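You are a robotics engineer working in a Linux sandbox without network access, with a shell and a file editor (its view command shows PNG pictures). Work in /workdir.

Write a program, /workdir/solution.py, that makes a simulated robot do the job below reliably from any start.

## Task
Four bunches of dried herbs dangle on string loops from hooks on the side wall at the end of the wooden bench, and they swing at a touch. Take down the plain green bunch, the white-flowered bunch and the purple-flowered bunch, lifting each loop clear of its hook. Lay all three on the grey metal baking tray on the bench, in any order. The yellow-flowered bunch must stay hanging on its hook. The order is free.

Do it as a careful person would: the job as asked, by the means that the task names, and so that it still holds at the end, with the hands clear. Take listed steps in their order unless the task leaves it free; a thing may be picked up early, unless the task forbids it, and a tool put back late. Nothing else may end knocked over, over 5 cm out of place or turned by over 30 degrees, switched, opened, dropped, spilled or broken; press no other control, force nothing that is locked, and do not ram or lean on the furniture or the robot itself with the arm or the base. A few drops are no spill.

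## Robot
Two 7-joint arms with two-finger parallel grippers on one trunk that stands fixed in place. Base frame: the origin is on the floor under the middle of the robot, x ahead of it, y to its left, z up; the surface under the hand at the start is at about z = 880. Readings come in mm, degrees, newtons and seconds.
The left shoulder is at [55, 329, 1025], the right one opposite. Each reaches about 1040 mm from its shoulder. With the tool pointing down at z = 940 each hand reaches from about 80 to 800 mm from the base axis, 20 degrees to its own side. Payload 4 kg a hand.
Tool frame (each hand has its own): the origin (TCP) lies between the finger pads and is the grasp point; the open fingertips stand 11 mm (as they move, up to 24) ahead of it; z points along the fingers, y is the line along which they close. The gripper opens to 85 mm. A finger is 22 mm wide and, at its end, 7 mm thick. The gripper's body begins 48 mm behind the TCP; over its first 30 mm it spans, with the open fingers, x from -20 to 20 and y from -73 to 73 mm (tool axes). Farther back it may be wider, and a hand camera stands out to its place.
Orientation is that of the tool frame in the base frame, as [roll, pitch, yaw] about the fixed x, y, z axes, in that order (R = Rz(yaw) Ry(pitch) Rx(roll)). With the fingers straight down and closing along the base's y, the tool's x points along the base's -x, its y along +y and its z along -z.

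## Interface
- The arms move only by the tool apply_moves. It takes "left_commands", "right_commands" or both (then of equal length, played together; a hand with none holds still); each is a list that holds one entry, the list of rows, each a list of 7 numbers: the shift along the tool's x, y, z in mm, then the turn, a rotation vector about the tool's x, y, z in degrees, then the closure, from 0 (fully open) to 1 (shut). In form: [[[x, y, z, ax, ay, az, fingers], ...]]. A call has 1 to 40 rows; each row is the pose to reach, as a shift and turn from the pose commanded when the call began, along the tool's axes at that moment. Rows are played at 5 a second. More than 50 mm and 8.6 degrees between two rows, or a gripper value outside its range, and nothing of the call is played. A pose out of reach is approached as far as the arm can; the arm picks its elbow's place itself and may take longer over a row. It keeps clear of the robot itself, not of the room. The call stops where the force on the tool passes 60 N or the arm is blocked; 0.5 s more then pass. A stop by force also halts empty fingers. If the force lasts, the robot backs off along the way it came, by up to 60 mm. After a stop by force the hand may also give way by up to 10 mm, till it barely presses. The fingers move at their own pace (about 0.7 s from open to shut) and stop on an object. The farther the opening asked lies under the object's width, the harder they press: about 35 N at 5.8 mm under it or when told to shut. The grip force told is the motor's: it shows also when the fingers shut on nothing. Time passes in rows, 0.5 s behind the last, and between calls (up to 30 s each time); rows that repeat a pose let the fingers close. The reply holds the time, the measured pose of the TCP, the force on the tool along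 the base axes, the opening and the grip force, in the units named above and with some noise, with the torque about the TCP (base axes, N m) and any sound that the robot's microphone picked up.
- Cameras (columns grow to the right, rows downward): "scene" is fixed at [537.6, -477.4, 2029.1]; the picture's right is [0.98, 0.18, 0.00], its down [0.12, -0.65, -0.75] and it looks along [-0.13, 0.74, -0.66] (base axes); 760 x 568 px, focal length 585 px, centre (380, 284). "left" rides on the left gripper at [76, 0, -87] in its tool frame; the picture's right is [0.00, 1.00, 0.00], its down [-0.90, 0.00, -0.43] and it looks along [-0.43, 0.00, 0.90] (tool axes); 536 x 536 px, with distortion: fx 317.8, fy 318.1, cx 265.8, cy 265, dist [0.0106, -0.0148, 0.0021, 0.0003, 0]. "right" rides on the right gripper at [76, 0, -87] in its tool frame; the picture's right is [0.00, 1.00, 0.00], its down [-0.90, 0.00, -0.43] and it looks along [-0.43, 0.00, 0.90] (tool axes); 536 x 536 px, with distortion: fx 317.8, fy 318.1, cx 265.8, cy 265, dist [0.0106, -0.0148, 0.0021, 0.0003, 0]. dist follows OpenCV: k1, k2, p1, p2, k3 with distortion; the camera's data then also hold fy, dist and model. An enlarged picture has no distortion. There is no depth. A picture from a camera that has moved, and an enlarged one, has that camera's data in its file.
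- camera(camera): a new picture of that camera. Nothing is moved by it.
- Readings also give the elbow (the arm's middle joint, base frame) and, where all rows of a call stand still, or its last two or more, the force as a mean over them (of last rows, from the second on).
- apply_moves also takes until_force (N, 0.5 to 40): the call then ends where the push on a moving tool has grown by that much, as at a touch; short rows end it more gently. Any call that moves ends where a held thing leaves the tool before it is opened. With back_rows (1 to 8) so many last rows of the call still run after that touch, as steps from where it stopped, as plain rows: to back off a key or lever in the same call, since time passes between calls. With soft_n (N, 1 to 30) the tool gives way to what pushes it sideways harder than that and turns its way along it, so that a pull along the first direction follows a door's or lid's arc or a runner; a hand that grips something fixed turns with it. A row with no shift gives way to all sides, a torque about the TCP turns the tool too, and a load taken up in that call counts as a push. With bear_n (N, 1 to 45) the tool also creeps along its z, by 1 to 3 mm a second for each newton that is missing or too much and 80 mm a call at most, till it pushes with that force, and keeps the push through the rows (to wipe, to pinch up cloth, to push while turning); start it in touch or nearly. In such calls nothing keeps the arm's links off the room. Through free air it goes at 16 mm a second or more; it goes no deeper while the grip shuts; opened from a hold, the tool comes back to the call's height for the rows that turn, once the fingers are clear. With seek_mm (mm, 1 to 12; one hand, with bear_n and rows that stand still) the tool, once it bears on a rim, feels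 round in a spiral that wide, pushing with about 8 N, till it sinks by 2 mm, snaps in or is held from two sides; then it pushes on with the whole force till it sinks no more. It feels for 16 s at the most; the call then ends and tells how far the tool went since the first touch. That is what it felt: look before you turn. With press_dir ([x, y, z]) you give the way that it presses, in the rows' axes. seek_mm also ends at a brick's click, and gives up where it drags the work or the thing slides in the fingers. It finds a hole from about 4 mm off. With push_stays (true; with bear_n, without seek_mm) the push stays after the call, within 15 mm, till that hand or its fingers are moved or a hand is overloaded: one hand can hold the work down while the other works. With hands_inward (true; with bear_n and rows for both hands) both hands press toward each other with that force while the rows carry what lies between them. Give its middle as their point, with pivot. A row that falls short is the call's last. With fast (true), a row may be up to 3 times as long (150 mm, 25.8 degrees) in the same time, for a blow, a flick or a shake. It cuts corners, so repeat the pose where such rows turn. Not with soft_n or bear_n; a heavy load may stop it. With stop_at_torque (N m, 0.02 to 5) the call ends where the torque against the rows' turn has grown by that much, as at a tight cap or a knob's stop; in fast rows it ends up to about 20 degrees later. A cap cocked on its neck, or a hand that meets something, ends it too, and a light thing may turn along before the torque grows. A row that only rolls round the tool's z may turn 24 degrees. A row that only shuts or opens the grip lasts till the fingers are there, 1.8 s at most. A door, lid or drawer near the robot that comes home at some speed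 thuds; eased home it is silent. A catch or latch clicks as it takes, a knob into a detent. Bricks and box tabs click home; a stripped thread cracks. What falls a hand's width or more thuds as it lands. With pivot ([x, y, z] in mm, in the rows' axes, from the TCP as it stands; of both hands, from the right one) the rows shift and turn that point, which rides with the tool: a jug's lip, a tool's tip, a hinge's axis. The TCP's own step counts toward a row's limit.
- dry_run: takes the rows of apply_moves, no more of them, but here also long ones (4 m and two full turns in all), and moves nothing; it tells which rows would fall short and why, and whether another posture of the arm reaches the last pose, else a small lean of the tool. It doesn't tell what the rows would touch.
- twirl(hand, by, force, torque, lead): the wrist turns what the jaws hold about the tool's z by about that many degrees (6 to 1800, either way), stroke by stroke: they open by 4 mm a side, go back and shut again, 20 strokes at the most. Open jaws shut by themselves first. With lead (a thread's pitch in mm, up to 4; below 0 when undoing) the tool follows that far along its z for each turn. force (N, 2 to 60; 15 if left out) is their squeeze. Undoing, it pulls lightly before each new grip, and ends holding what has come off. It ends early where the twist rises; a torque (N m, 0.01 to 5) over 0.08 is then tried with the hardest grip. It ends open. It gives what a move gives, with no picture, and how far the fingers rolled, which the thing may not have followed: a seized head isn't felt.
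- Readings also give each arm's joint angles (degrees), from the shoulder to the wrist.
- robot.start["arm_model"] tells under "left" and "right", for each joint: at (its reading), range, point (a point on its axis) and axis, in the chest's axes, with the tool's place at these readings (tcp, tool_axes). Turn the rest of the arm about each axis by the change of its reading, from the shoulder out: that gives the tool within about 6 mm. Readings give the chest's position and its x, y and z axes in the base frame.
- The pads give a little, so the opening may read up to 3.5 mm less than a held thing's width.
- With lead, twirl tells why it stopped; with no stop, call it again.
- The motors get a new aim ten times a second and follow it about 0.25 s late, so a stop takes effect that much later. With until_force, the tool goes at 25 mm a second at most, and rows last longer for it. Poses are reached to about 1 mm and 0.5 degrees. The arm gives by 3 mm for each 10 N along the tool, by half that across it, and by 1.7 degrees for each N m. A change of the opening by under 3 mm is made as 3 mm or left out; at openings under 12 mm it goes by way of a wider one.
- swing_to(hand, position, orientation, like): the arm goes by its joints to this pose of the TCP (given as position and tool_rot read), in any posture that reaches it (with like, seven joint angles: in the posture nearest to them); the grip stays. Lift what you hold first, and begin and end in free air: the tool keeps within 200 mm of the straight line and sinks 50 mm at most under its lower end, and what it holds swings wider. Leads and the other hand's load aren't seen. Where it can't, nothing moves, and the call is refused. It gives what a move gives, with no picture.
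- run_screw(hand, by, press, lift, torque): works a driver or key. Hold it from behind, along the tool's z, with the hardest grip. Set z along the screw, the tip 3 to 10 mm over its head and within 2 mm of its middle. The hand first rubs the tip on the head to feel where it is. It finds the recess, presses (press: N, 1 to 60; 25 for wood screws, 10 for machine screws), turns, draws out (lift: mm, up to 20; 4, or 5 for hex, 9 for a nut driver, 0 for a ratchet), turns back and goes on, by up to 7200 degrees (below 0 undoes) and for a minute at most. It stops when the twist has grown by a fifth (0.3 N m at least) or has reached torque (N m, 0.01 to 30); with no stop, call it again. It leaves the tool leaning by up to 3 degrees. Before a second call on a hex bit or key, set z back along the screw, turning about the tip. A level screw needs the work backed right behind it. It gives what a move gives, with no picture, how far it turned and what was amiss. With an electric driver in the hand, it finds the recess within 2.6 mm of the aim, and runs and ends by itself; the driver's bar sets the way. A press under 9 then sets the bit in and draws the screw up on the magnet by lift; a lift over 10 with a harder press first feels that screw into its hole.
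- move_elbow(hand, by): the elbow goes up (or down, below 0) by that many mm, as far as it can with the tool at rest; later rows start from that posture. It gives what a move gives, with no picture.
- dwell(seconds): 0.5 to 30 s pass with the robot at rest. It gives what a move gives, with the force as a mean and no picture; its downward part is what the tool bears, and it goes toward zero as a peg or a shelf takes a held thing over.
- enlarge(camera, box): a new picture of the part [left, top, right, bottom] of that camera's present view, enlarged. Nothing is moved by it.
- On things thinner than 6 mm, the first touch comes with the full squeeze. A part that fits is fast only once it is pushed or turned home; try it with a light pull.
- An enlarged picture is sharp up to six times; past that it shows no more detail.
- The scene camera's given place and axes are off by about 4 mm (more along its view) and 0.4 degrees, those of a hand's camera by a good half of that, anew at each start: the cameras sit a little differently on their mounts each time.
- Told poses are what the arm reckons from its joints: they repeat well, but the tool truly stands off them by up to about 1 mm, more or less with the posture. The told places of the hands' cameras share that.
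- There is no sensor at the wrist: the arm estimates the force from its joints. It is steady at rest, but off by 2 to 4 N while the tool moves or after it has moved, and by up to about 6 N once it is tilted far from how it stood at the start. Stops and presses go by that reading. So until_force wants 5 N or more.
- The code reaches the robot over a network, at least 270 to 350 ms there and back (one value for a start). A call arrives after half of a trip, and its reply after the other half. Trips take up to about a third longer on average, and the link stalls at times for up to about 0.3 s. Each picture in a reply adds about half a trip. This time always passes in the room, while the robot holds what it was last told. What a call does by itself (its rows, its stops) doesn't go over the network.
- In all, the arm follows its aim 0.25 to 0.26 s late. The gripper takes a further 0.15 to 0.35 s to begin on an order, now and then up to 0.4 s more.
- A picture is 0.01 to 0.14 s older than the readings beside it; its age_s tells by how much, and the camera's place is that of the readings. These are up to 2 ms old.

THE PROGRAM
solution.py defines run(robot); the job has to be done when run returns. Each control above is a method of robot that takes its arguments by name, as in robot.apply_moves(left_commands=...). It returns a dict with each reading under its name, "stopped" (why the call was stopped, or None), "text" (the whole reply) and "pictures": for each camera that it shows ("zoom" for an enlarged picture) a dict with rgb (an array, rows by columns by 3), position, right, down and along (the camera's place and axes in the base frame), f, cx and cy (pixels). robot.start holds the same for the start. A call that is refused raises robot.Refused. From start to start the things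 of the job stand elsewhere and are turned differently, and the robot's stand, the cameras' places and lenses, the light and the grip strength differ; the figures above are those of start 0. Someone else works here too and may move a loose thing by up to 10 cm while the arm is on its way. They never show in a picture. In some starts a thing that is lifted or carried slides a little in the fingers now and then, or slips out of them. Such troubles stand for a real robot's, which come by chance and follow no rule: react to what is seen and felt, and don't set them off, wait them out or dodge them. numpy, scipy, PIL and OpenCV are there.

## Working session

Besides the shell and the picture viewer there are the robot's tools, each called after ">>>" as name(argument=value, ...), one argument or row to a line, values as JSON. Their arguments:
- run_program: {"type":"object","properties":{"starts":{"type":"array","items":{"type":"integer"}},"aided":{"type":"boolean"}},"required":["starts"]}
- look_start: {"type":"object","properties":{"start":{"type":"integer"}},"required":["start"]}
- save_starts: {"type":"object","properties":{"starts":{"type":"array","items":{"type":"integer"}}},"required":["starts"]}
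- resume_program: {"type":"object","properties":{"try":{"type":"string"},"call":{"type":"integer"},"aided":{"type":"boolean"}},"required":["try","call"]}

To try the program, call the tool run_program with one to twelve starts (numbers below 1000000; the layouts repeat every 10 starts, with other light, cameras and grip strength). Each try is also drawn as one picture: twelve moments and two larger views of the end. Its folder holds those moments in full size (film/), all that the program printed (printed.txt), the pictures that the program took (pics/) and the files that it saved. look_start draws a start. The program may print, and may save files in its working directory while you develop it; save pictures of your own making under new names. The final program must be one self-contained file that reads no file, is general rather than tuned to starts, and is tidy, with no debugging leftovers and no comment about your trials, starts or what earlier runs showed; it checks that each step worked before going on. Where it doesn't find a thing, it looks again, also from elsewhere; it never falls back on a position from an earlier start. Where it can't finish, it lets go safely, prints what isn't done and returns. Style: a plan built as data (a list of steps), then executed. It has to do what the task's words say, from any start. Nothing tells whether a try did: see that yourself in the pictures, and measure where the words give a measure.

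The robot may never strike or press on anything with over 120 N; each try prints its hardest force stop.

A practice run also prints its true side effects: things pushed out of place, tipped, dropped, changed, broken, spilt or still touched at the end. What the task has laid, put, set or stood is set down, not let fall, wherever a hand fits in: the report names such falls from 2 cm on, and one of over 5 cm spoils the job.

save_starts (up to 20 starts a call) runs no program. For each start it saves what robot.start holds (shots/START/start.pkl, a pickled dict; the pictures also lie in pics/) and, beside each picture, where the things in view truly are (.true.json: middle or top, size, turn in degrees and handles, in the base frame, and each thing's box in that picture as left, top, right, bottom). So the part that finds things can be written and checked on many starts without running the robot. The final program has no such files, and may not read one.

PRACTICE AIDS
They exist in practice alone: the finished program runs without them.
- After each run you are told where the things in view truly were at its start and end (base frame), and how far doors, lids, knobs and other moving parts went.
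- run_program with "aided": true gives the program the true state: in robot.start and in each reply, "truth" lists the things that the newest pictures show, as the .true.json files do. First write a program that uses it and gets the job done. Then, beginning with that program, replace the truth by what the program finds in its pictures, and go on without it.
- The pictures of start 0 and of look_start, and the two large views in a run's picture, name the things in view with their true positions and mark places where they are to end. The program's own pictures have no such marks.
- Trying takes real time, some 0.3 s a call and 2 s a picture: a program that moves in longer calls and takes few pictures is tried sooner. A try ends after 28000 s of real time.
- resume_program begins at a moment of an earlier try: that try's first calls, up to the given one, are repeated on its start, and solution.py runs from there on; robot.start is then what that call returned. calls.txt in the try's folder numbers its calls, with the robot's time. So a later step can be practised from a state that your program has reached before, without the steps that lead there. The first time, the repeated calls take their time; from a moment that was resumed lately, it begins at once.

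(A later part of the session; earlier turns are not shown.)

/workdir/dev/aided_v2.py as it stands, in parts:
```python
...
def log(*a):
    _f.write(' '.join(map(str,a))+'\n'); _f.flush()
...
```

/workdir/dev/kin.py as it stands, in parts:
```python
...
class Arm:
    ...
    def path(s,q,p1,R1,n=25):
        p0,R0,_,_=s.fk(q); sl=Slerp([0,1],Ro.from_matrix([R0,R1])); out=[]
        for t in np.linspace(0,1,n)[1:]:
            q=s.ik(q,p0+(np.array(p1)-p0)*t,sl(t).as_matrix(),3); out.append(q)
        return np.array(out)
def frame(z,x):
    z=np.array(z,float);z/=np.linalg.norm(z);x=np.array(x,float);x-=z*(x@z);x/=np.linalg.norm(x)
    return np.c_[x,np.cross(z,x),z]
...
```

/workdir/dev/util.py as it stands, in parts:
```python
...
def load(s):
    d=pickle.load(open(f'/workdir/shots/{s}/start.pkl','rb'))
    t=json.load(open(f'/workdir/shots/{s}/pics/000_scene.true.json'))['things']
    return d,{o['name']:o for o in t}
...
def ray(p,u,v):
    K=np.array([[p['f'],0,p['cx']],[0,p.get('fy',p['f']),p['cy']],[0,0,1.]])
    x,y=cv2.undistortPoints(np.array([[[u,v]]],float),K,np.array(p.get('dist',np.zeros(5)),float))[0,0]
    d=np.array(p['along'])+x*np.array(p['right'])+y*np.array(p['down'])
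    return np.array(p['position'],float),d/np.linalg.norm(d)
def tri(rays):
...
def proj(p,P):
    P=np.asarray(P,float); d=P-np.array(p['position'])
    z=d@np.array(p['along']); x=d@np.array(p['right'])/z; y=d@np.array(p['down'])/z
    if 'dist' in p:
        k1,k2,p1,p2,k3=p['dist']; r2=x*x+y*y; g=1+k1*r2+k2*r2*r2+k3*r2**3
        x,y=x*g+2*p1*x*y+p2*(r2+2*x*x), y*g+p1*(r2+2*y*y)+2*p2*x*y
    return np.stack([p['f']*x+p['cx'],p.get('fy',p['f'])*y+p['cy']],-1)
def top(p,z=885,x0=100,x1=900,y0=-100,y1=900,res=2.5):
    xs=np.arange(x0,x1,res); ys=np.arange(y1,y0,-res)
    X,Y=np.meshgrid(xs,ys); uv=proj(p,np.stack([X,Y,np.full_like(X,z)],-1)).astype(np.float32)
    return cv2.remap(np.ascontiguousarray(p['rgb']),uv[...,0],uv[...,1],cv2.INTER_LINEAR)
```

View /workdir/dev/a.png

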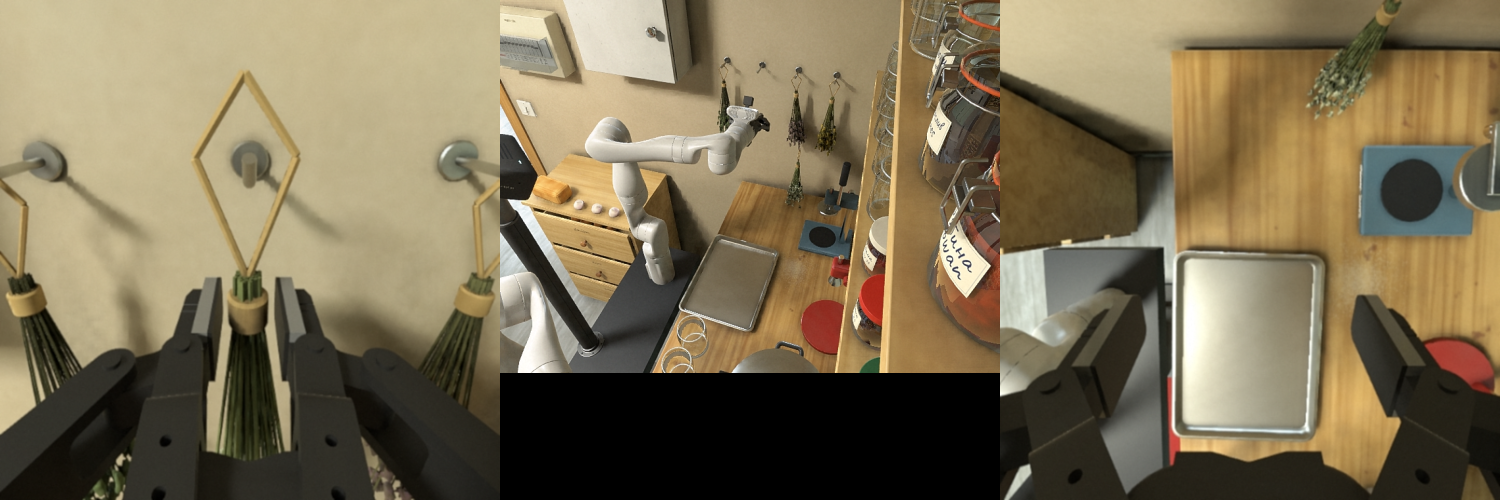

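```bash
cd /workdir/dev
cat >> util.py <<'EOF'
import glob
def recs(pat='00[45]'):
    for f in sorted(glob.glob(f'/workdir/runs/{pat}_start*/rec.pkl')):
        yield f.split('/')[-2],pickle.load(open(f,'rb'))
def samp(p,P):
    uv=proj(p,P).astype(np.float32)
    return cv2.remap(np.ascontiguousarray(p['rgb']).astype(np.float32),uv[...,0],uv[...,1],cv2.INTER_LINEAR,borderValue=(np.nan,)*3)
EOF
python3 - <<'EOF'
from util import *
np.set_printoptions(suppress=True,precision=2,linewidth=220)
A=[];Pf=[];F=[]
for n,rec in recs():
    F.append((rec[0]['pic']['f'],rec[0]['pic']['cx'],rec[0]['pic']['cy']))
    for r in rec:
        if r['name']=='pre':
            h=np.array(r['truth'][r['who']]['handles'][0]); X,Z=np.meshgrid(np.arange(-40,41.),np.arange(30,-140,-1.))
            a=np.log(samp(r['pic'],h+np.stack([X,0*X,Z],-1))+8); A.append(a-np.median(a[:20],axis=(0,1)))
    r=[r for r in rec if r['name']=='tray'][0]; t=r['truth']['tray']; y=np.radians(t['yaw']); u=np.array([np.cos(y),np.sin(y),0]); v=np.array([-u[1],u[0],0]); c=np.r_[t['centre'][:2],898]
    D,S=np.meshgrid(np.arange(-24,17,2.),np.linspace(-.7,.7,30))
    for nn,hn,tt,ht in ((u,170,v,130),(-u,170,v,130),(v,130,u,170),(-v,130,u,170)):
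        if nn[0]<-.7: continue
        a=np.log(samp(r['pic'],c+(hn+D[...,None])*nn+S[...,None]*ht*tt)+8); Pf.append(np.nanmedian(a,0))
A=np.mean(A,0)
print('f',np.min(F,0),np.max(F,0))
print('axis R',A[::2,38:43,0].mean(1)[:30])
for d in (-12,0,12,30,60,100,130): print(d,A[30+d,40:72:2,0], 'G-R',(A[30+d,38:43,1]-A[30+d,38:43,0]).mean().round(2),'G-B',(A[30+d,38:43,1]-A[30+d,38:43,2]).mean().round(2))
Pf=np.array(Pf);print(np.arange(-24,17,2.));L=Pf.mean(2);L-=L[:,-1:]
print('lum',L.mean(0));print('sd ',L.std(0));print('warm',(Pf[...,0]-Pf[...,2]).mean(0));print('sd ',(Pf[...,0]-Pf[...,2]).std(0))
EOF
```

```text
f [317.8 265.8 265. ] [317.8 265.8 265. ]
axis R [ 0.02  0.01 -0.   -0.02 -0.06 -0.14 -0.23 -0.58 -0.86 -0.93 -0.93 -0.93 -0.39 -0.12 -0.09 -0.09 -0.09 -0.14 -0.15 -0.37 -0.95 -1.06 -1.09 -1.09 -1.09 -1.1  -1.11 -1.12 -1.12 -1.12]
-12 [-0.88 -0.94 -0.55 -0.09 -0.01  0.02  0.03  0.03  0.01 -0.   -0.02 -0.03 -0.04 -0.04 -0.04 -0.04] G-R 0.06 G-B 0.27
0 [-0.07 -0.19 -0.37 -0.38 -0.11 -0.02  0.03  0.03  0.03  0.02 -0.   -0.03 -0.06 -0.09 -0.11 -0.13] G-R -0.1 G-B 0.25
12 [-0.97 -1.17 -0.94 -0.46 -0.06  0.01  0.03  0.02  0.01 -0.02 -0.07 -0.12 -0.19 -0.24 -0.3  -0.33] G-R 0.06 G-B 0.28
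30 [-1.06 -1.23 -1.15 -1.04 -0.57 -0.11 -0.02  0.01  0.   -0.02 -0.07 -0.12 -0.19 -0.27 -0.34 -0.38] G-R 0.08 G-B 0.28
60 [-1.11 -1.11 -1.36 -1.25 -1.09 -0.96 -0.64 -0.24 -0.16 -0.17 -0.23 -0.31 -0.38 -0.44 -0.49 -0.51] G-R 0.09 G-B 0.25
100 [-1.12 -0.97 -1.09 -1.25 -1.4  -1.17 -1.14 -1.22 -1.13 -0.94 -0.8  -0.73 -0.71 -0.71 -0.71 -0.68] G-R 0.09 G-B 0.21
130 [-1.48 -1.19 -0.9  -1.06 -1.43 -1.47 -1.23 -0.97 -0.9  -0.85 -0.81 -0.76 -0.84 -0.96 -0.86 -0.78] G-R 0.05 G-B 0.19
[-24. -22. -20. -18. -16. -14. -12. -10.  -8.  -6.  -4.  -2.   0.   2.   4.   6.   8.  10.  12.  14.  16.]
lum [ 0.12  0.16  0.26  0.27  0.18  0.06 -0.04 -0.09 -0.08 -0.02  0.03 -0.04 -0.23 -0.34 -0.29 -0.22 -0.14 -0.08 -0.05 -0.02  0.  ]
sd  [0.3  0.35 0.39 0.38 0.35 0.35 0.33 0.34 0.33 0.3  0.29 0.35 0.38 0.37 0.33 0.22 0.14 0.09 0.06 0.04 0.  ]
warm [0.28 0.25 0.22 0.21 0.23 0.27 0.31 0.35 0.37 0.37 0.37 0.43 0.57 0.69 0.73 0.73 0.72 0.71 0.71 0.71 0.71]
sd  [0.1  0.11 0.12 0.12 0.12 0.11 0.1  0.1  0.09 0.07 0.1  0.16 0.2  0.18 0.15 0.13 0.13 0.13 0.13 0.13 0.13]
```

```bash
cd /workdir/dev && cat > p1_head.py <<'EOF'
"""Take the green, white and purple herb bunches off their hooks and lay them on the baking tray.

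The left hand does the work and its camera does the looking. All lengths are in mm and all
angles in degrees, in the base frame; the wall with the hooks is on the robot's left (+y).
"""
import itertools
import warnings
from collections import namedtuple
from dataclasses import dataclass

import cv2
import numpy as np
from scipy.optimize import linear_sum_assignment, minimize
from scipy.spatial.transform import Rotation

WANTED = ("white", "purple", "green")
STAYS = "yellow"

# Bench and tray.
BENCH_Z = 880.0
TRAY_FLOOR_Z = BENCH_Z + 7
TRAY_RIM_Z = BENCH_Z + 18
TRAY_HALF = np.array([170.0, 130.0])

# A bunch is a cone of stems. It is measured from its tie, the twine band under the loop.
TIE_TO_HEAD = 226.0
TIE_TO_LOOP_TIP = 83.0
TIE_RADIUS = 12.0
HEAD_RADIUS = 42.0
TIE_TO_WALL = 50.0

X, Y, Z = np.eye(3)


class Trouble(Exception):
    """A step did not work."""


class Slipped(Trouble):
    """The bunch has left the fingers."""


# ---------------------------------------------------------------- geometry

Pose = namedtuple("Pose", "position axes")


def unit(vector):
    return np.asarray(vector, float) / np.linalg.norm(vector)


def heading(angle):
    """The level unit vector at this angle from +x."""
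    return np.array([np.cos(np.radians(angle)), np.sin(np.radians(angle)), 0.0])


def bearing(vector):
    return float(np.degrees(np.arctan2(vector[1], vector[0])))


def wrap(angle, period=360.0):
    return (angle + period / 2) % period - period / 2


def tool_axes(facing, raised):
    """Fingers straight down with the camera on the `facing` side, then raised toward that side."""
    ahead, up = heading(facing), np.radians(raised)
    z = np.sin(up) * ahead - np.cos(up) * Z
    x = np.cos(up) * ahead + np.sin(up) * Z
    return np.column_stack([x, np.cross(z, x), z])


def pose(position, facing=90.0, raised=90.0):
    """By default the fingers point level at the wall, with the camera on top."""
    return Pose(np.array(position, float), tool_axes(facing, raised))


def shifted(start, by):
    return Pose(start.position + by, start.axes)


def between(start, end, step, turn):
    """Evenly spaced poses after `start`, up to and including `end`."""
    shift = end.position - start.position
    twist = Rotation.from_matrix(start.axes.T @ end.axes).as_rotvec(degrees=True)
    count = max(1, int(np.ceil(max(np.linalg.norm(shift) / step, np.linalg.norm(twist) / turn))))
    return [Pose(start.position + shift * part,
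                 start.axes @ Rotation.from_rotvec(twist * part, degrees=True).as_matrix())
            for part in np.arange(1, count + 1) / count]


def along_path(path, step, turn):
    return [each for start, end in zip(path, path[1:]) for each in between(start, end, step, turn)]


@dataclass
class Bunch:
    tie: np.ndarray
    axis: np.ndarray  # unit vector from the head toward the loop

    def point(self, toward_head):
        return self.tie - self.axis * toward_head


@dataclass
class Tray:
    centre: np.ndarray  # at the height of the rim
    yaw: float  # of the long side

    def point(self, along, across):
        return (self.centre + np.multiply.outer(along, heading(self.yaw))
                + np.multiply.outer(across, heading(self.yaw + 90)))

    def local(self, point):
        return np.array([heading(self.yaw), heading(self.yaw + 90)]) @ (point - self.centre)

    def margin(self, point):
        """How far inside the rim a point lies, seen from above."""
        return float(np.min(TRAY_HALF - np.abs(self.local(point))))

    def offset_from(self, other):
        """About how far the rim is from the rim of `other`."""
        turned = np.radians(abs(wrap(self.yaw - other.yaw, 180)))
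        return float(np.linalg.norm(self.centre - other.centre) + TRAY_HALF[0] * turned)


EOF
cat > p2_vision.py <<'EOF'
# ---------------------------------------------------------------- pictures

class Picture:
    """A picture of the hand camera, sampled as log RGB at points of the base frame."""

    def __init__(self, data, holding=False):
        self.origin = np.array(data["position"], float)
        self.axes = np.array([data["right"], data["down"], data["along"]], float)
        self.focal = data["f"], data.get("fy", data["f"])
        self.centre = data["cx"], data["cy"]
        self.dist = data.get("dist", np.zeros(5))
        self.image = np.log(cv2.GaussianBlur(np.float32(data["rgb"]), (0, 0), 0.6) + 8)
        rows, columns = np.indices(self.image.shape[:2])
        side = np.abs(columns - self.centre[0]) / self.focal[0]
        low = (rows - self.centre[1]) / self.focal[1]
        if holding:
            fingers = low > 0.07 + 0.6 * np.maximum(side - 0.2, 0)
        else:
            fingers = ((low > 0.14) & (side > 0.33)) | (low > 0.66)
        self.image[fingers] = np.nan

    def sample(self, points):
        """Log RGB for a grid of points; NaN outside the picture and behind the fingers."""
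        seen = (points - self.origin) @ self.axes.T
        depth = np.maximum(seen[..., 2], 1.0)
        x, y = np.clip(seen[..., 0] / depth, -1.2, 1.2), np.clip(seen[..., 1] / depth, -1.2, 1.2)
        k1, k2, p1, p2, k3 = self.dist
        r2 = x * x + y * y
        radial = 1 + r2 * (k1 + r2 * (k2 + r2 * k3))
        u = (x * radial + 2 * p1 * x * y + p2 * (r2 + 2 * x * x)) * self.focal[0] + self.centre[0]
        v = (y * radial + 2 * p2 * x * y + p1 * (r2 + 2 * y * y)) * self.focal[1] + self.centre[1]
        return cv2.remap(self.image, np.float32(u), np.float32(v), cv2.INTER_LINEAR,
                         borderMode=cv2.BORDER_CONSTANT, borderValue=(np.nan,) * 3)

    def patch(self, origin, first, rows, second, columns):
        """The plane origin + rows * first + columns * second as an image."""
        return self.sample(origin + rows[:, None, None] * first + columns[None, :, None] * second)


def turned_image(image, angle):
    """The square image with its row and column axes turned by `angle` about its middle."""
    size = image.shape[0]
    matrix = cv2.getRotationMatrix2D(((size - 1) / 2, (size - 1) / 2), -float(angle), 1.0)
    return cv2.warpAffine(image, matrix, (size, size), borderMode=cv2.BORDER_CONSTANT)


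def turned_axes(first, second, angle):
    cos, sin = heading(angle)[:2]
    return cos * first + sin * second, cos * second - sin * first


def climb(score, steps):
    """The offset near zero with the highest score, and that score."""
    simplex = np.vstack([np.zeros(len(steps)), np.diag(steps)])
    best = minimize(lambda offset: -score(offset), simplex[0], method="Nelder-Mead",
                    options={"initial_simplex": simplex, "xatol": 0.05, "fatol": 1e-4, "maxfev": 250})
    return best.x, -best.fun


# ---------------------------------------------------------------- finding bunches

Sighting = namedtuple("Sighting", "origin ray axis distance score")


def tie_pattern(pitch):
    """Dark cut ends, the pale tie and the widening dark stems, along and across a bunch."""
    along, across = np.arange(-70.0, 28.1, pitch), np.arange(-22.0, 22.1, pitch)
    s, t = along[:, None], np.abs(across)[None, :]
    ends = np.minimum(np.minimum(s - 7, 17 - s), 4.5 - t)
    stems = np.minimum(-8 - s, 5 - 0.13 * s - t)
    return along, across, np.float32(-1 / (1 + np.exp(-1.3 * np.maximum(ends, stems))))


def fit_tie(picture, tie, axis, normal):
    """Refine a rough tie in the plane with this normal; None if it is no tie on green stems."""
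    along, across, pattern = tie_pattern(1.0)
    weight = np.broadcast_to(1 + 2 * np.exp(-(along[:, None] / 20) ** 2), pattern.shape)
    side = np.cross(normal, axis)

    def placed(offset):
        return (tie + offset[0] * axis + offset[1] * side, *turned_axes(axis, side, offset[2]),
                np.exp(np.clip(offset[3] / 30, -0.35, 0.35)))

    def view(offset):
        origin, first, second, scale = placed(offset)
        return picture.patch(origin, first, along * scale, second, across * scale)

    def likeness(offset):
        red = view(offset)[..., 0]
        seen = np.isfinite(red)
        if seen.mean() < 0.8:
            return -1.0
        spread = np.cov(red[seen], pattern[seen], aweights=weight[seen])
        return spread[0, 1] / np.sqrt((spread[0, 0] + 0.002) * spread[1, 1])

    offset, score = climb(likeness, [2.5, 2.0, 4.0, 3.0])
    stems = view(offset)[(pattern < -0.9) & (along[:, None] < -12)]
    red, green, blue = np.nanmean(stems, axis=0) if score > 0.55 else np.zeros(3)
    if green - red < -0.13 or green - blue < 0.2:
        return None
    origin, first, _, scale = placed(offset)
    reach = origin - picture.origin
    return Sighting(picture.origin, unit(reach), first, np.linalg.norm(reach) / scale, score)


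def sight_ties(picture, normal, up, distances, turns):
    """Ties in one picture, on planes at these distances, with the loop turned this far from `up`."""
    pitch = 2.0
    along, across, pattern = tie_pattern(pitch)
    side = np.cross(normal, up)
    rough = []
    for distance in distances:
        middle = picture.origin + picture.axes[2] * distance / (picture.axes[2] @ normal)
        count = int(1.25 * distance / pitch)
        grid = np.arange(-count, count + 1) * pitch
        red = picture.patch(middle, up, grid, side, grid)[..., 0]
        red = np.nan_to_num(red - np.nanmedian(red))
        for turn in turns:
            image = turned_image(red, turn)
            match = cv2.matchTemplate(image, pattern, cv2.TM_CCOEFF_NORMED)
            contrast = cv2.matchTemplate(image, pattern, cv2.TM_CCOEFF) / (pattern.var() * pattern.size)
            match[contrast < 0.2] = 0
            peaks = (match > 0.5) & (match == cv2.dilate(match, np.ones((9, 9), np.uint8)))
            first, second = turned_axes(up, side, turn)
            rough += [(match[row, column],
                       middle + (grid[row] - along[0]) * first + (grid[column] - across[0]) * second, first)
                      for row, column in zip(*np.nonzero(peaks))]
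    tried, found = [], []
    for _, tie, axis in sorted(rough, key=lambda each: -each[0]):
        ray, near = unit(tie - picture.origin), 10 / np.linalg.norm(tie - picture.origin)
        if len(tried) < 40 and all(np.linalg.norm(ray - other) > near for other in tried):
            if has_tie(picture, tie, axis, normal):
                tried.append(ray)
                found.append(fit_tie(picture, tie, axis, normal))
    kept = []
    for each in sorted(filter(None, found), key=lambda each: -each.score):
        if all(np.linalg.norm(each.ray - other.ray) * other.distance > 25 for other in kept):
            kept.append(each)
    return kept


def has_tie(picture, tie, axis, normal):
    """A quick test: is there a pale band with darker, greener stems below it?"""
    strip = picture.patch(tie, axis, np.array([-2.0, 0, 2, -16, -24, -32, -40, -48]),
                          np.cross(normal, axis), np.array([-3.0, 0, 3])).mean(axis=1)
    step = strip[:3].mean(axis=0) - strip[3:].mean(axis=0)
    return step[0] > 0.25 and step[0] - step[1] > 0.05


def meet(sightings):
    """The bunch that explains sightings from several places, or None if they disagree."""
    flats = [np.eye(3) - np.outer(each.ray, each.ray) for each in sightings]
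    tie = np.linalg.lstsq(sum(flats), sum(flat @ each.origin for flat, each in zip(flats, sightings)),
                          rcond=None)[0]
    guess = unit(sum(each.axis for each in sightings) + 1e-9)
    for flat, each in zip(flats, sightings):
        size = (tie - each.origin) @ each.ray / each.distance
        if np.linalg.norm(flat @ (tie - each.origin)) > 4 or not 0.72 < size < 1.38 or each.axis @ guess < 0.9:
            return None
    normals = np.array([unit(np.cross(each.ray, each.axis)) for each in sightings])
    return Bunch(tie, unit(np.linalg.solve(normals.T @ normals + 0.003 * np.eye(3), guess)))


def find_bunches(pictures, normal, up, distances, turns):
    """The bunches whose ties are seen in at least two of the pictures."""
    seen = [sight_ties(picture, normal, up, distances, turns)[:8] + [None] for picture in pictures]
    options = []
    for choice in itertools.product(*seen):
        group = [each for each in choice if each]
        bunch = meet(group) if len(group) > 1 else None
        if bunch:
            sizes = [np.linalg.norm(bunch.tie - each.origin) / each.distance for each in group]
            options.append((sum(each.score for each in group) - np.abs(np.log(sizes)).sum(), bunch, group))
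    used, bunches = set(), []
    for _, bunch, group in sorted(options, key=lambda option: -option[0]):
        if used.isdisjoint(map(id, group)):
            used.update(map(id, group))
            bunches.append(bunch)
    return bunches


def head_colour(picture, bunch):
    """Lightness, redness and yellowness of the palest part of a hanging head, against the wall."""
    wall = picture.patch(bunch.tie, Z, np.arange(-40.0, 20, 4), X, np.arange(-60.0, 61, 4))
    head = picture.patch(bunch.point(170), bunch.axis, np.arange(-30.0, 31), X, np.arange(-18.0, 19))
    head = head[np.isfinite(head[..., 0])] - np.nanmedian(wall, axis=(0, 1))
    if len(head) < 500:
        return None
    light = head[:, :2].mean(axis=1)
    red, green, blue = np.median(head[light > np.median(light)], axis=0)
    return np.array([green, red - green, green - blue])


EOF
cat > t_hang.py <<'EOF'
from util import *
import time
exec(open('p1_head.py').read()+open('p2_vision.py').read())
np.set_printoptions(suppress=True,precision=2,linewidth=220)
C={};E=[]
for n,rec in recs():
    t0=time.time(); ps=[Picture(r['pic']) for r in rec[:2]]; T=rec[0]['truth']
    B=find_bunches(ps,Y,Z,(300,375,470,590),(0,))
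    ss=sight_ties(ps[0],Y,Z,(300,375,470,590),(0,))
    e=[]
    for b in B:
        k=min(('mint','yarrow','oregano','tansy'),key=lambda k:np.linalg.norm(b.tie-T[k]['handles'][0])); e.append(b.tie-T[k]['handles'][0])
        C.setdefault(k,[]).extend(c for c in [head_colour(p,b) for p in ps] if c is not None)
    print(n,len(B),np.mean(e,0).round(1),np.ptp(e,0).round(1),np.array([s.score for s in ss]),round(min(b.axis[2] for b in B),3),round(time.time()-t0,1))
for k,v in C.items(): print(k,np.mean(v,0),np.min(v,0),np.max(v,0))
EOF
python3 t_hang.py
```

```text
numpy/_core/fromnumeric.py:3860: RuntimeWarning: Mean of empty slice.
  return _methods._mean(a, axis=axis, dtype=dtype,
numpy/_core/_methods.py:144: RuntimeWarning: invalid value encountered in scalar divide
  ret = ret.dtype.type(ret / rcount)
Traceback (most recent call last):
  File "/workdir/dev/t_hang.py", line 14, in <module>
    print(n,len(B),np.mean(e,0).round(1),np.ptp(e,0).round(1),np.array([s.score for s in ss]),round(min(b.axis[2] for b in B),3),round(time.time()-t0,1))
                                         ~~~~~~^^^^^
ValueError: zero-size array to reduction operation maximum which has no identity
```

```bash
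cd /workdir/dev && python3 - <<'EOF' 2>&1 | tail -12
from util import *
exec(open('p1_head.py').read()+open('p2_vision.py').read())
np.set_printoptions(suppress=True,precision=2,linewidth=220)
n,rec=next(recs()); p=Picture(rec[0]['pic']); T=rec[0]['truth']
h=np.array(T['yarrow']['handles'][0])
print(has_tie(p,h,Z,Y), fit_tie(p,h,Z,Y))
print(p.patch(h, Z, np.array([-2.0, 0, 2, -16, -24, -32, -40, -48]),X, np.array([-3.0, 0, 3])).mean(axis=1).T)
print([[ (round(s.score,2),round(s.distance)) for s in sight_ties(Picture(r['pic']),Y,Z,(300,375,470,590),(0,))] for r in rec[:2]])
EOF
```

```text
True Sighting(origin=array([ 428.7,  292.2, 1415. ]), ray=array([-0.22,  0.97, -0.09]), axis=array([-0.02,  0.  ,  1.  ]), distance=np.float64(493.84838033641944), score=np.float64(0.9338121651860413))
[[4.98 4.98 4.98 4.16 4.15 4.15 4.23 4.24]
 [4.79 4.79 4.79 4.22 4.2  4.21 4.29 4.29]
 [4.3  4.3  4.3  3.71 3.69 3.69 3.81 3.81]]
[[(np.float64(0.94), 480), (np.float64(0.93), 494), (np.float64(0.91), 519), (np.float64(0.9), 538)], [(np.float64(0.88), 949), (np.float64(0.88), 976), (np.float64(0.87), 959), (np.float64(0.83), 947), (np.float64(0.63), 1313)]]
```

```bash
cd /workdir/dev && sed -i "s/for r in rec\[:2\]/for r in rec if r['name'] in ('s1','s2')/" t_hang.py && python3 t_hang.py 2>&1 | tail -22
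```

```text
004_start0 3 [-1.5 -0.9  0.8] [0.8 3.1 0.2] [0.94 0.93 0.91 0.9 ] 0.993 1.7
004_start2 4 [ 0.3 -0.4  0.7] [1.4 5.3 0.8] [0.96 0.93 0.92 0.88] 0.977 1.3
004_start3 3 [ 0.7 -0.5  3.7] [0.5 3.8 0.4] [0.95 0.93 0.88 0.84 0.63 0.57] 0.965 1.9
004_start4 3 [-0.7 -2.3  2.5] [0.7 2.9 1.2] [0.95 0.92 0.91 0.84 0.68 0.61 0.55] 0.96 1.8
004_start5 4 [-1.1  1.5  2.3] [3.1 4.1 2.2] [0.94 0.93 0.91 0.87] 0.991 1.7
004_start7 3 [0.8 0.6 1.2] [1.9 6.5 0.5] [0.94 0.9  0.89 0.82 0.6 ] 0.954 2.2
005_start1 3 [-0.2 -0.4 -2.2] [0.2 4.9 0.6] [0.95 0.95 0.91 0.89] 0.987 2.2
005_start12 4 [ 3.6 -1.7  3.8] [0.2 6.5 0.2] [0.96 0.94 0.91 0.91] 0.97 1.4
005_start14 4 [-3.  -3.1  2.8] [1.5 4.  0.3] [0.95 0.92 0.91 0.83 0.67 0.61] 0.897 2.7
005_start15 3 [-2.5  0.8  1.2] [0.5 2.5 0.2] [0.94 0.92 0.91 0.87] 1.0 1.1
005_start17 4 [-1.3 -0.2  6.7] [0.7 4.6 1.3] [0.96 0.92 0.92 0.84 0.64 0.63 0.57] 0.904 1.6
005_start18 3 [-2.3 -3.1  3.3] [0.2 5.7 0.6] [0.95 0.94 0.9  0.89] 0.978 1.3
005_start19 4 [-0.1 -0.7 -0.7] [0.8 5.4 0.6] [0.95 0.94 0.92 0.91] 0.986 1.4
005_start6 3 [-1.9 -0.3  2. ] [1.4 2.7 0.3] [0.95 0.94 0.92 0.9 ] 0.995 1.3
005_start8 4 [-4.6  1.3 -0.9] [1.6 4.9 0.9] [0.95 0.95 0.91 0.91] 0.991 0.9
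005_start9 4 [-1.1 -2.3  1.4] [1.  4.1 1.2] [0.95 0.95 0.91 0.91] 0.98 1.4
oregano [-0.59  0.06 -0.06] [-0.69  0.04 -0.09] [-0.47  0.07 -0.03]
yarrow [-0.26 -0.06  0.07] [-0.45 -0.07  0.04] [-0.12 -0.04  0.09]
mint [-0.38 -0.12  0.09] [-0.58 -0.16 -0.02] [-0.04 -0.04  0.18]
tansy [-0.23  0.03  0.47] [-0.31  0.02  0.45] [-0.17  0.04  0.52]
```

```bash
cd /workdir/dev && cat > t_stats.py <<'EOF'
from util import *
exec(open('p1_head.py').read()+open('p2_vision.py').read())
np.set_printoptions(suppress=True,precision=2,linewidth=220)
S={};C={}
for n,rec in recs():
    for r in rec:
        if r['name'] not in ('s1','s2','tray'): continue
        p=Picture(r['pic'])
        for k in ('mint','yarrow','oregano','tansy'):
            o=r['truth'][k]; h=np.array(o['handles'][0]); ax=unit(h-o['centre']); ly=h[2]<950
            if ly!=(r['name']=='tray'): continue
            nn=-Z if ly else Y; ax=unit(ax-nn*(ax@nn))
            best=None
            for a in range(-8,9,2):
              for b in range(-6,7,2):
                st=p.patch(h+a*ax+b*np.cross(nn,ax),ax,np.array([-2.0,0,2,-16,-24,-32,-40,-48]),np.cross(nn,ax),np.array([-3.,0,3])).mean(1); d=st[:3].mean(0)-st[3:].mean(0); m=st[3:].mean(0)
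                if np.isfinite(d[0]) and (best is None or d[0]>best[0]): best=[d[0],d[0]-d[1],m[1]-m[0],m[1]-m[2],st[1,0]-st[1,2]]
            if best: S.setdefault((k,bool(ly)),[]).append(best)
            if not ly:
                wall=np.nanmedian(p.patch(h,Z,np.arange(-40.0,20,4),X,np.arange(-60.0,61,4)),axis=(0,1))
                hd=p.patch(h-170*Z,Z,np.arange(-30.,31),X,np.arange(-18.,19)); hd=hd[np.isfinite(hd[...,0])]-wall
                if len(hd)>500: C.setdefault(k,[]).append([np.median(hd[:,1]),np.median(hd[:,0]-hd[:,1]),np.median(hd[:,1]-hd[:,2])])
print('stepR, stepR-G, G-R, G-B, band R-B')
for k,v in sorted(S.items()): print(k,len(v),np.min(v,0),np.max(v,0))
for k,v in C.items(): print(k,np.mean(v,0),np.min(v,0),np.max(v,0))
EOF
python3 t_stats.py
```

```text
stepR, stepR-G, G-R, G-B, band R-B
('mint', False) 32 [ 0.99  0.11 -0.1   0.33  0.55] [ 1.19  0.16 -0.01  0.51  0.86]
('mint', True) 16 [ 0.89  0.08 -0.12  0.31  0.55] [ 1.35  0.18 -0.02  0.57  0.84]
('oregano', False) 32 [ 0.82  0.13 -0.08  0.37  0.55] [ 1.07  0.16 -0.    0.53  0.76]
('oregano', True) 32 [ 0.69  0.09 -0.12  0.43  0.63] [ 1.12  0.18 -0.02  0.66  0.94]
('tansy', False) 32 [ 0.68  0.14 -0.08  0.5   0.59] [0.95 0.17 0.   0.69 0.78]
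('yarrow', False) 32 [ 0.84  0.21 -0.01  0.47  0.6 ] [1.11 0.25 0.08 0.63 0.78]
('yarrow', True) 45 [ 0.51  0.19 -0.08  0.41  0.58] [1.2  0.26 0.06 0.8  0.87]
mint [-0.74 -0.13  0.15] [-1.17 -0.15  0.11] [-0.51 -0.1   0.23]
yarrow [-0.5  -0.06  0.1 ] [-0.68 -0.08  0.07] [-0.33 -0.04  0.13]
oregano [-0.8   0.06 -0.04] [-0.91  0.05 -0.06] [-0.69  0.07 -0.  ]
tansy [-0.51  0.03  0.49] [-0.6   0.02  0.45] [-0.41  0.04  0.53]
```

```bash
cd /workdir/dev && python3 - <<'EOF' 2>&1 | tail -12
from util import *
exec(open('p1_head.py').read()+open('p2_vision.py').read())
np.set_printoptions(suppress=True,precision=2,linewidth=220)
for n,rec in recs():
  if n not in ('004_start0','005_start15'): continue
  for r in rec:
    if r['name'] in ('s1','s2'):
        p=Picture(r['pic']); y=r['truth']['mint']['handles'][0][1]
        print([ (int((s.origin+s.ray*(y-s.origin[1])/s.ray[1])[0]), float(round((y-s.origin[1])/s.ray[1]/s.distance,2))) for s in sight_ties(p,Y,Z,(300,375,470,590),(0,))])
  print([b.tie.round() for b in find_bunches([Picture(r['pic']) for r in rec if r['name'] in('s1','s2')],Y,Z,(300,375,470,590),(0,))])
EOF
```

```text
[(448, 1.02), (318, 1.02), (188, 1.05), (580, 0.95)]
[(188, 1.03), (318, 0.96), (449, 1.0), (580, 1.43)]
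[array([ 449.,  777., 1368.]), array([ 319.,  779., 1368.]), array([ 188.,  781., 1368.])]
[(367, 0.96), (497, 0.95), (237, 1.04), (627, 0.94)]
[(237, 1.0), (367, 0.97), (497, 0.95), (627, 1.4)]
[array([ 237.,  731., 1368.]), array([ 368.,  732., 1368.]), array([ 498.,  730., 1368.])]
```

```bash
cd /workdir/dev && python3 - <<'EOF'
s=open('p2_vision.py').read()
s=s.replace('''def fit_tie(picture, tie, axis, normal):
    """Refine a rough tie in the plane with this normal; None if it is no tie on green stems."""
    along, across, pattern = tie_pattern(1.0)
    weight = np.broadcast_to(1 + 2 * np.exp(-(along[:, None] / 20) ** 2), pattern.shape)
    side = np.cross(normal, axis)
''','''def fit_tie(picture, tie, axis):
    """Refine a rough tie to a sighting; None if it is no tie on green stems."""
    along, across, pattern = tie_pattern(1.0)
    weight = 1 + 5 * np.exp(-(along[:, None] / 22) ** 2 - (across[None, :] / 9) ** 2)
    side = unit(np.cross(tie - picture.origin, axis))
''')
s=s.replace("fit_tie(picture, tie, axis, normal))","fit_tie(picture, tie, axis))").replace("green - red < -0.13","green - red < -0.2")
s=s[:s.index('def head_colour')]+'''def head_colour(pictures, bunch):
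    """Lightness, redness and yellowness of a hanging head, as log ratios to the wall behind it."""
    pixels = []
    for picture in pictures:
        wall = picture.patch(bunch.tie, Z, np.arange(-40.0, 20, 4), X, np.arange(-60.0, 61, 4))
        head = picture.patch(bunch.tie - 170 * Z, Z, np.arange(-30.0, 31), X, np.arange(-18.0, 19))
        if np.isfinite(wall).any():
            pixels.append(head[np.isfinite(head[..., 0])] - np.nanmedian(wall, axis=(0, 1)))
    red, green, blue = np.vstack(pixels + [np.zeros((1, 3))]).T
    return np.median([green, red - green, green - blue], axis=1)


def name_bunches(pictures, bunches):
    """The hanging bunches by the colour of their heads."""
    names = list(HEAD_COLOURS)
    misfit = np.array([[np.linalg.norm((head_colour(pictures, bunch) - HEAD_COLOURS[name]) * [0.15, 1.5, 1])
                        for name in names] for bunch in bunches]).reshape(-1, len(names))
    return {names[column]: Bunch(bunches[row].tie, Z)
            for row, column in zip(*linear_sum_assignment(misfit)) if misfit[row, column] < 0.25}


'''
s=s.replace('''Sighting = namedtuple(''','''HEAD_COLOURS = {"green": (-0.75, -0.13, 0.15), "white": (-0.5, -0.06, 0.1),
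                "purple": (-0.8, 0.06, -0.04), "yellow": (-0.5, 0.03, 0.49)}

Sighting = namedtuple(''')
open('p2_vision.py','w').write(s)
EOF
cat > p3_tray.py <<'EOF'
# ---------------------------------------------------------------- finding the tray

def warmth(colours):
    """High on the orange wood, low on grey metal; light and shade leave it nearly unchanged."""
    return colours[..., 0] - colours[..., 2]


def rim_evidence(inside, outside):
    """0 to 1: how much two colours look like the tray's rim and what lies beyond it."""
    to_wood = np.tanh(np.maximum(warmth(outside) - warmth(inside), 0) / 0.35)
    to_shade = np.tanh(np.maximum(inside[..., 2] - outside[..., 2], 0) / 0.6)
    return 0.6 * to_wood + 0.4 * to_shade


def rim_support(pictures, tray, reach=2.0):
    """Mean rim evidence round the outline, and the share of ends and of sides that is in view."""
    spread = np.linspace(-0.85, 0.85, 30)
    edge = np.repeat([-1.0, 1.0], len(spread))
    spread, flat = np.tile(spread, 2), np.zeros(len(edge))
    gap = np.array([[-reach], [reach]])
    points = tray.point(np.r_[edge, spread] * TRAY_HALF[0] + np.r_[edge, flat] * gap,
                        np.r_[spread, edge] * TRAY_HALF[1] + np.r_[flat, edge] * gap)
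    evidence = np.array([rim_evidence(*picture.sample(points)) for picture in pictures])
    return evidence.reshape(len(pictures), 4, -1).swapaxes(0, 1).reshape(4, -1)


def tray_score(pictures, tray, reach=2.0):
    """Rim in view counts by its evidence, hidden rim a little, and wood inside against it."""
    rim = np.nan_to_num(rim_support(pictures, tray, reach), nan=0.15).mean()
    grid = np.linspace(-0.9, 0.9, 12)
    floor = tray.point(*np.meshgrid(grid * TRAY_HALF[0], grid * TRAY_HALF[1]))
    wood = np.mean([np.nan_to_num(woodiness(picture.sample(floor), picture.wood)) for picture in pictures])
    return float(rim - 0.4 * wood)


def woodiness(colours, wood):
    return np.clip((warmth(colours) - wood + 0.35) / 0.2, 0, 1)


def rough_trays(picture, around, radius, yaws):
    """For each yaw, the best place of the tray within `radius` of `around`; best first."""
    pitch = 3.0
    count = int((radius + np.linalg.norm(TRAY_HALF) + 20) / pitch)
    grid = np.arange(-count, count + 1) * pitch
    middle = np.array([around[0], around[1], TRAY_RIM_Z])
    top = picture.patch(middle, X, grid, Y, grid)
    long, wide = (int(round(half / pitch)) for half in TRAY_HALF)
    found = []
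    for yaw in yaws:
        image = turned_image(top, yaw)
        wood = np.float32(np.nan_to_num(woodiness(image, picture.wood)))
        score = -0.4 * cv2.blur(wood, (2 * wide - 7, 2 * long - 7))
        for axis, half, window in ((0, long, (2 * wide - 13, 1)), (1, wide, (1, 2 * long - 13))):
            for out in (-1, 1):
                evidence = rim_evidence(np.roll(image, out, axis), np.roll(image, -out, axis))
                score += np.roll(cv2.blur(np.nan_to_num(evidence, nan=0.15), window), -out * half, axis) / 4
        score[np.hypot(grid[:, None], grid[None, :]) > radius] = -1
        row, column = np.unravel_index(np.argmax(score), score.shape)
        found.append((score[row, column], Tray(Tray(middle, yaw).point(grid[row], grid[column]), yaw)))
    return [tray for _, tray in sorted(found, key=lambda each: -each[0])]


def fit_tray(pictures, rough):
    def placed(offset):
        return Tray(rough.point(offset[0], offset[1]), rough.yaw + offset[2])

    for reach in (5.0, 2.0):
        offset, score = climb(lambda trial: tray_score(pictures, placed(trial), reach), [reach, reach, reach / 3])
        rough = placed(offset)
    return score, rough


def is_tray(pictures, tray):
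    """True if an end and a side of the rim are plain to see, and the rest agrees."""
    support = rim_support(pictures, tray, 3.0)
    plain = (np.nan_to_num(support) > 0.35).mean(axis=1)
    return min(plain[:2].sum(), plain[2:].sum()) > 0.35 and np.nanmean(support) > 0.35


def find_tray(picture, around, radius):
    trials = rough_trays(picture, around, radius, np.arange(0.0, 180.0, 3.0))[:4]
    _, tray = max((fit_tray([picture], rough) for rough in trials), key=lambda each: each[0])
    return tray if is_tray([picture], tray) else None


EOF
python3 - <<'EOF'
s=open('p2_vision.py').read()
s=s.replace("        self.image[fingers] = np.nan\n","        self.image[fingers] = np.nan\n        self.wood = wood_warmth(self.image[~fingers])\n")
s=s.replace("class Picture:",'''def warmth(colours):
    """High on the orange wood, low on grey metal; light and shade leave it nearly unchanged."""
    return colours[..., 0] - colours[..., 2]


def wood_warmth(colours):
    """The warmth of the bench top in the present light."""
    warm = warmth(colours)
    orange = warm[(warm > 0.65) & (colours[..., 1] - colours[..., 2] > 0.5 * warm)]
    return float(np.percentile(orange, 70)) if len(orange) > 500 else 1.0


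class Picture:''')
open('p2_vision.py','w').write(s)
s=open('p3_tray.py').read()
s=s[:s.index('def warmth')]+s[s.index('def rim_evidence'):]
open('p3_tray.py','w').write(s)
EOF
cat > t_hang.py <<'EOF'
from util import *
import sys
exec(open('p1_head.py').read()+open('p2_vision.py').read())
np.set_printoptions(suppress=True,precision=1,linewidth=220)
NM=dict(green='mint',white='yarrow',purple='oregano',yellow='tansy');E=[];E2=[];sc=[]
for n,rec in recs():
    ps=[Picture(r['pic']) for r in rec if r['name'] in ('s1','s2')]; T=rec[0]['truth']
    B=find_bunches(ps,Y,Z,(300,375,470,590),(0,)); N=name_bunches(ps,B)
    E+=[b.tie-T[NM[k]]['handles'][0] for k,b in N.items()]
    if len(B)!=4 or len(N)!=4: print(n,len(B),list(N))
    for r in rec:
        if r['name']=='pre':
            h=np.array(r['truth'][r['who']]['handles'][0]); ss=sight_ties(Picture(r['pic']),Y,Z,(193,),(-10,0,10))
            e=[s.origin+s.ray*(h[1]-s.origin[1])/s.ray[1]-h for s in ss]; i=np.argmin(np.linalg.norm(e,axis=1)); E2.append(e[i]); sc.append(ss[i].score)
for e in (E,E2): print(len(e),np.mean(e,0),np.std(e,0),np.min(e,0),np.max(e,0))
print(min(sc))
EOF
cat > t_tray.py <<'EOF'
from util import *
import time
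exec(open('p1_head.py').read()+open('p2_vision.py').read()+open('p3_tray.py').read())
np.set_printoptions(suppress=True,precision=2,linewidth=220)
R={}
for n,rec in recs():
    for i,r in enumerate(rec):
        if r['name'] not in ('tray','above','near'): continue
        p=Picture(r['pic'],r['name']!='tray'); t=r['truth']['tray']; tt=Tray(np.r_[t['centre'][:2],898.],t['yaw']); t0=time.time()
        f=find_tray(p,[370,400],350) if r['name']=='tray' else find_tray(p,tt.centre+[50,-60,0],130)
        if f is None or f.offset_from(tt)>11: print(n,i,r['name'],f,tt,np.nanmean(rim_support([p],tt,3.)))
        if f: R.setdefault(r['name'],[]).append([f.offset_from(tt),np.nanmean(rim_support([p],f,3.)),tray_score([p],f),p.wood,time.time()-t0])
for k,v in R.items(): print(k,len(v),np.mean(v,0),np.min(v,0),np.max(v,0))
EOF
(python3 t_hang.py > o1.txt 2>&1 &  python3 t_tray.py > o2.txt 2>&1; wait); tail -8 o1.txt; tail -20 o2.txt | cut -c1-220
```

```text
64 [-0.6 -0.9  1.8] [1.9 2.2 2.1] [-5.1 -6.  -2.4] [3.7 4.6 7.4]
48 [-1.   0.  -0.5] [1.4 0.  1.8] [-3.8  0.  -4.4] [3.  0.  4.9]
0.8870997916002035
004_start2 12 tray Tray(centre=array([304.43, 348.41, 898.  ]), yaw=np.float64(2.1910495143637263)) Tray(centre=array([320., 349., 898.]), yaw=2.0) 0.6065126
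004_start2 22 tray Tray(centre=array([304.54, 348.22, 898.  ]), yaw=np.float64(2.179389811079566)) Tray(centre=array([320., 349., 898.]), yaw=2.0) 0.5617916
004_start2 32 tray Tray(centre=array([304.65, 347.92, 898.  ]), yaw=np.float64(2.306298788078001)) Tray(centre=array([320., 349., 898.]), yaw=2.0) 0.56318885
004_start4 9 near None Tray(centre=array([296., 510., 898.]), yaw=88.0) 0.77661383
004_start4 28 above None Tray(centre=array([296., 510., 898.]), yaw=88.0) 0.71126735
004_start7 18 above None Tray(centre=array([328., 467., 898.]), yaw=-84.0) 0.76374876
004_start7 28 above None Tray(centre=array([328., 467., 898.]), yaw=-84.0) 0.7704274
005_start12 23 tray Tray(centre=array([305.62, 351.53, 898.  ]), yaw=np.float64(2.2329987929191497)) Tray(centre=array([320., 349., 898.]), yaw=2.0) 0.39294034
005_start14 7 near None Tray(centre=array([296., 510., 898.]), yaw=88.0) 0.574729
005_start14 20 above None Tray(centre=array([296., 510., 898.]), yaw=88.0) 0.38313544
005_start15 21 near Tray(centre=array([442.72, 361.34, 898.  ]), yaw=np.float64(87.89968875331428)) Tray(centre=array([423., 364., 898.]), yaw=88.0) 0.67599434
005_start17 6 above None Tray(centre=array([328., 467., 898.]), yaw=-84.0) 0.57206434
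005_start17 13 above None Tray(centre=array([328., 467., 898.]), yaw=-84.0) 0.69842505
005_start17 20 above None Tray(centre=array([328., 467., 898.]), yaw=-84.0) 0.5631929
005_start6 21 near Tray(centre=array([400.39, 329.24, 898.  ]), yaw=np.float64(89.76473742631255)) Tray(centre=array([382., 330., 898.]), yaw=-90.0) 0.6490794
005_start8 14 near Tray(centre=array([428.54, 366.65, 898.  ]), yaw=np.float64(178.63989210806227)) Tray(centre=array([362., 333., 898.]), yaw=89.0) 0.024392705
005_start8 21 near Tray(centre=array([378.8 , 328.71, 898.  ]), yaw=np.float64(89.04009880945188)) Tray(centre=array([362., 333., 898.]), yaw=89.0) 0.3963773
tray 64 [4.24 0.68 0.57 0.83 1.  ] [0.59 0.54 0.39 0.74 0.73] [16.29  0.85  0.65  0.92  1.29]
above 40 [3.28 0.73 0.51 0.82 0.57] [1.18 0.66 0.45 0.72 0.42] [6.61 0.84 0.58 0.92 0.74]
near 45 [12.32  0.76  0.39  0.84  0.56] [0.99 0.62 0.29 0.76 0.41] [340.53   0.87   0.51   0.95   0.73]
```

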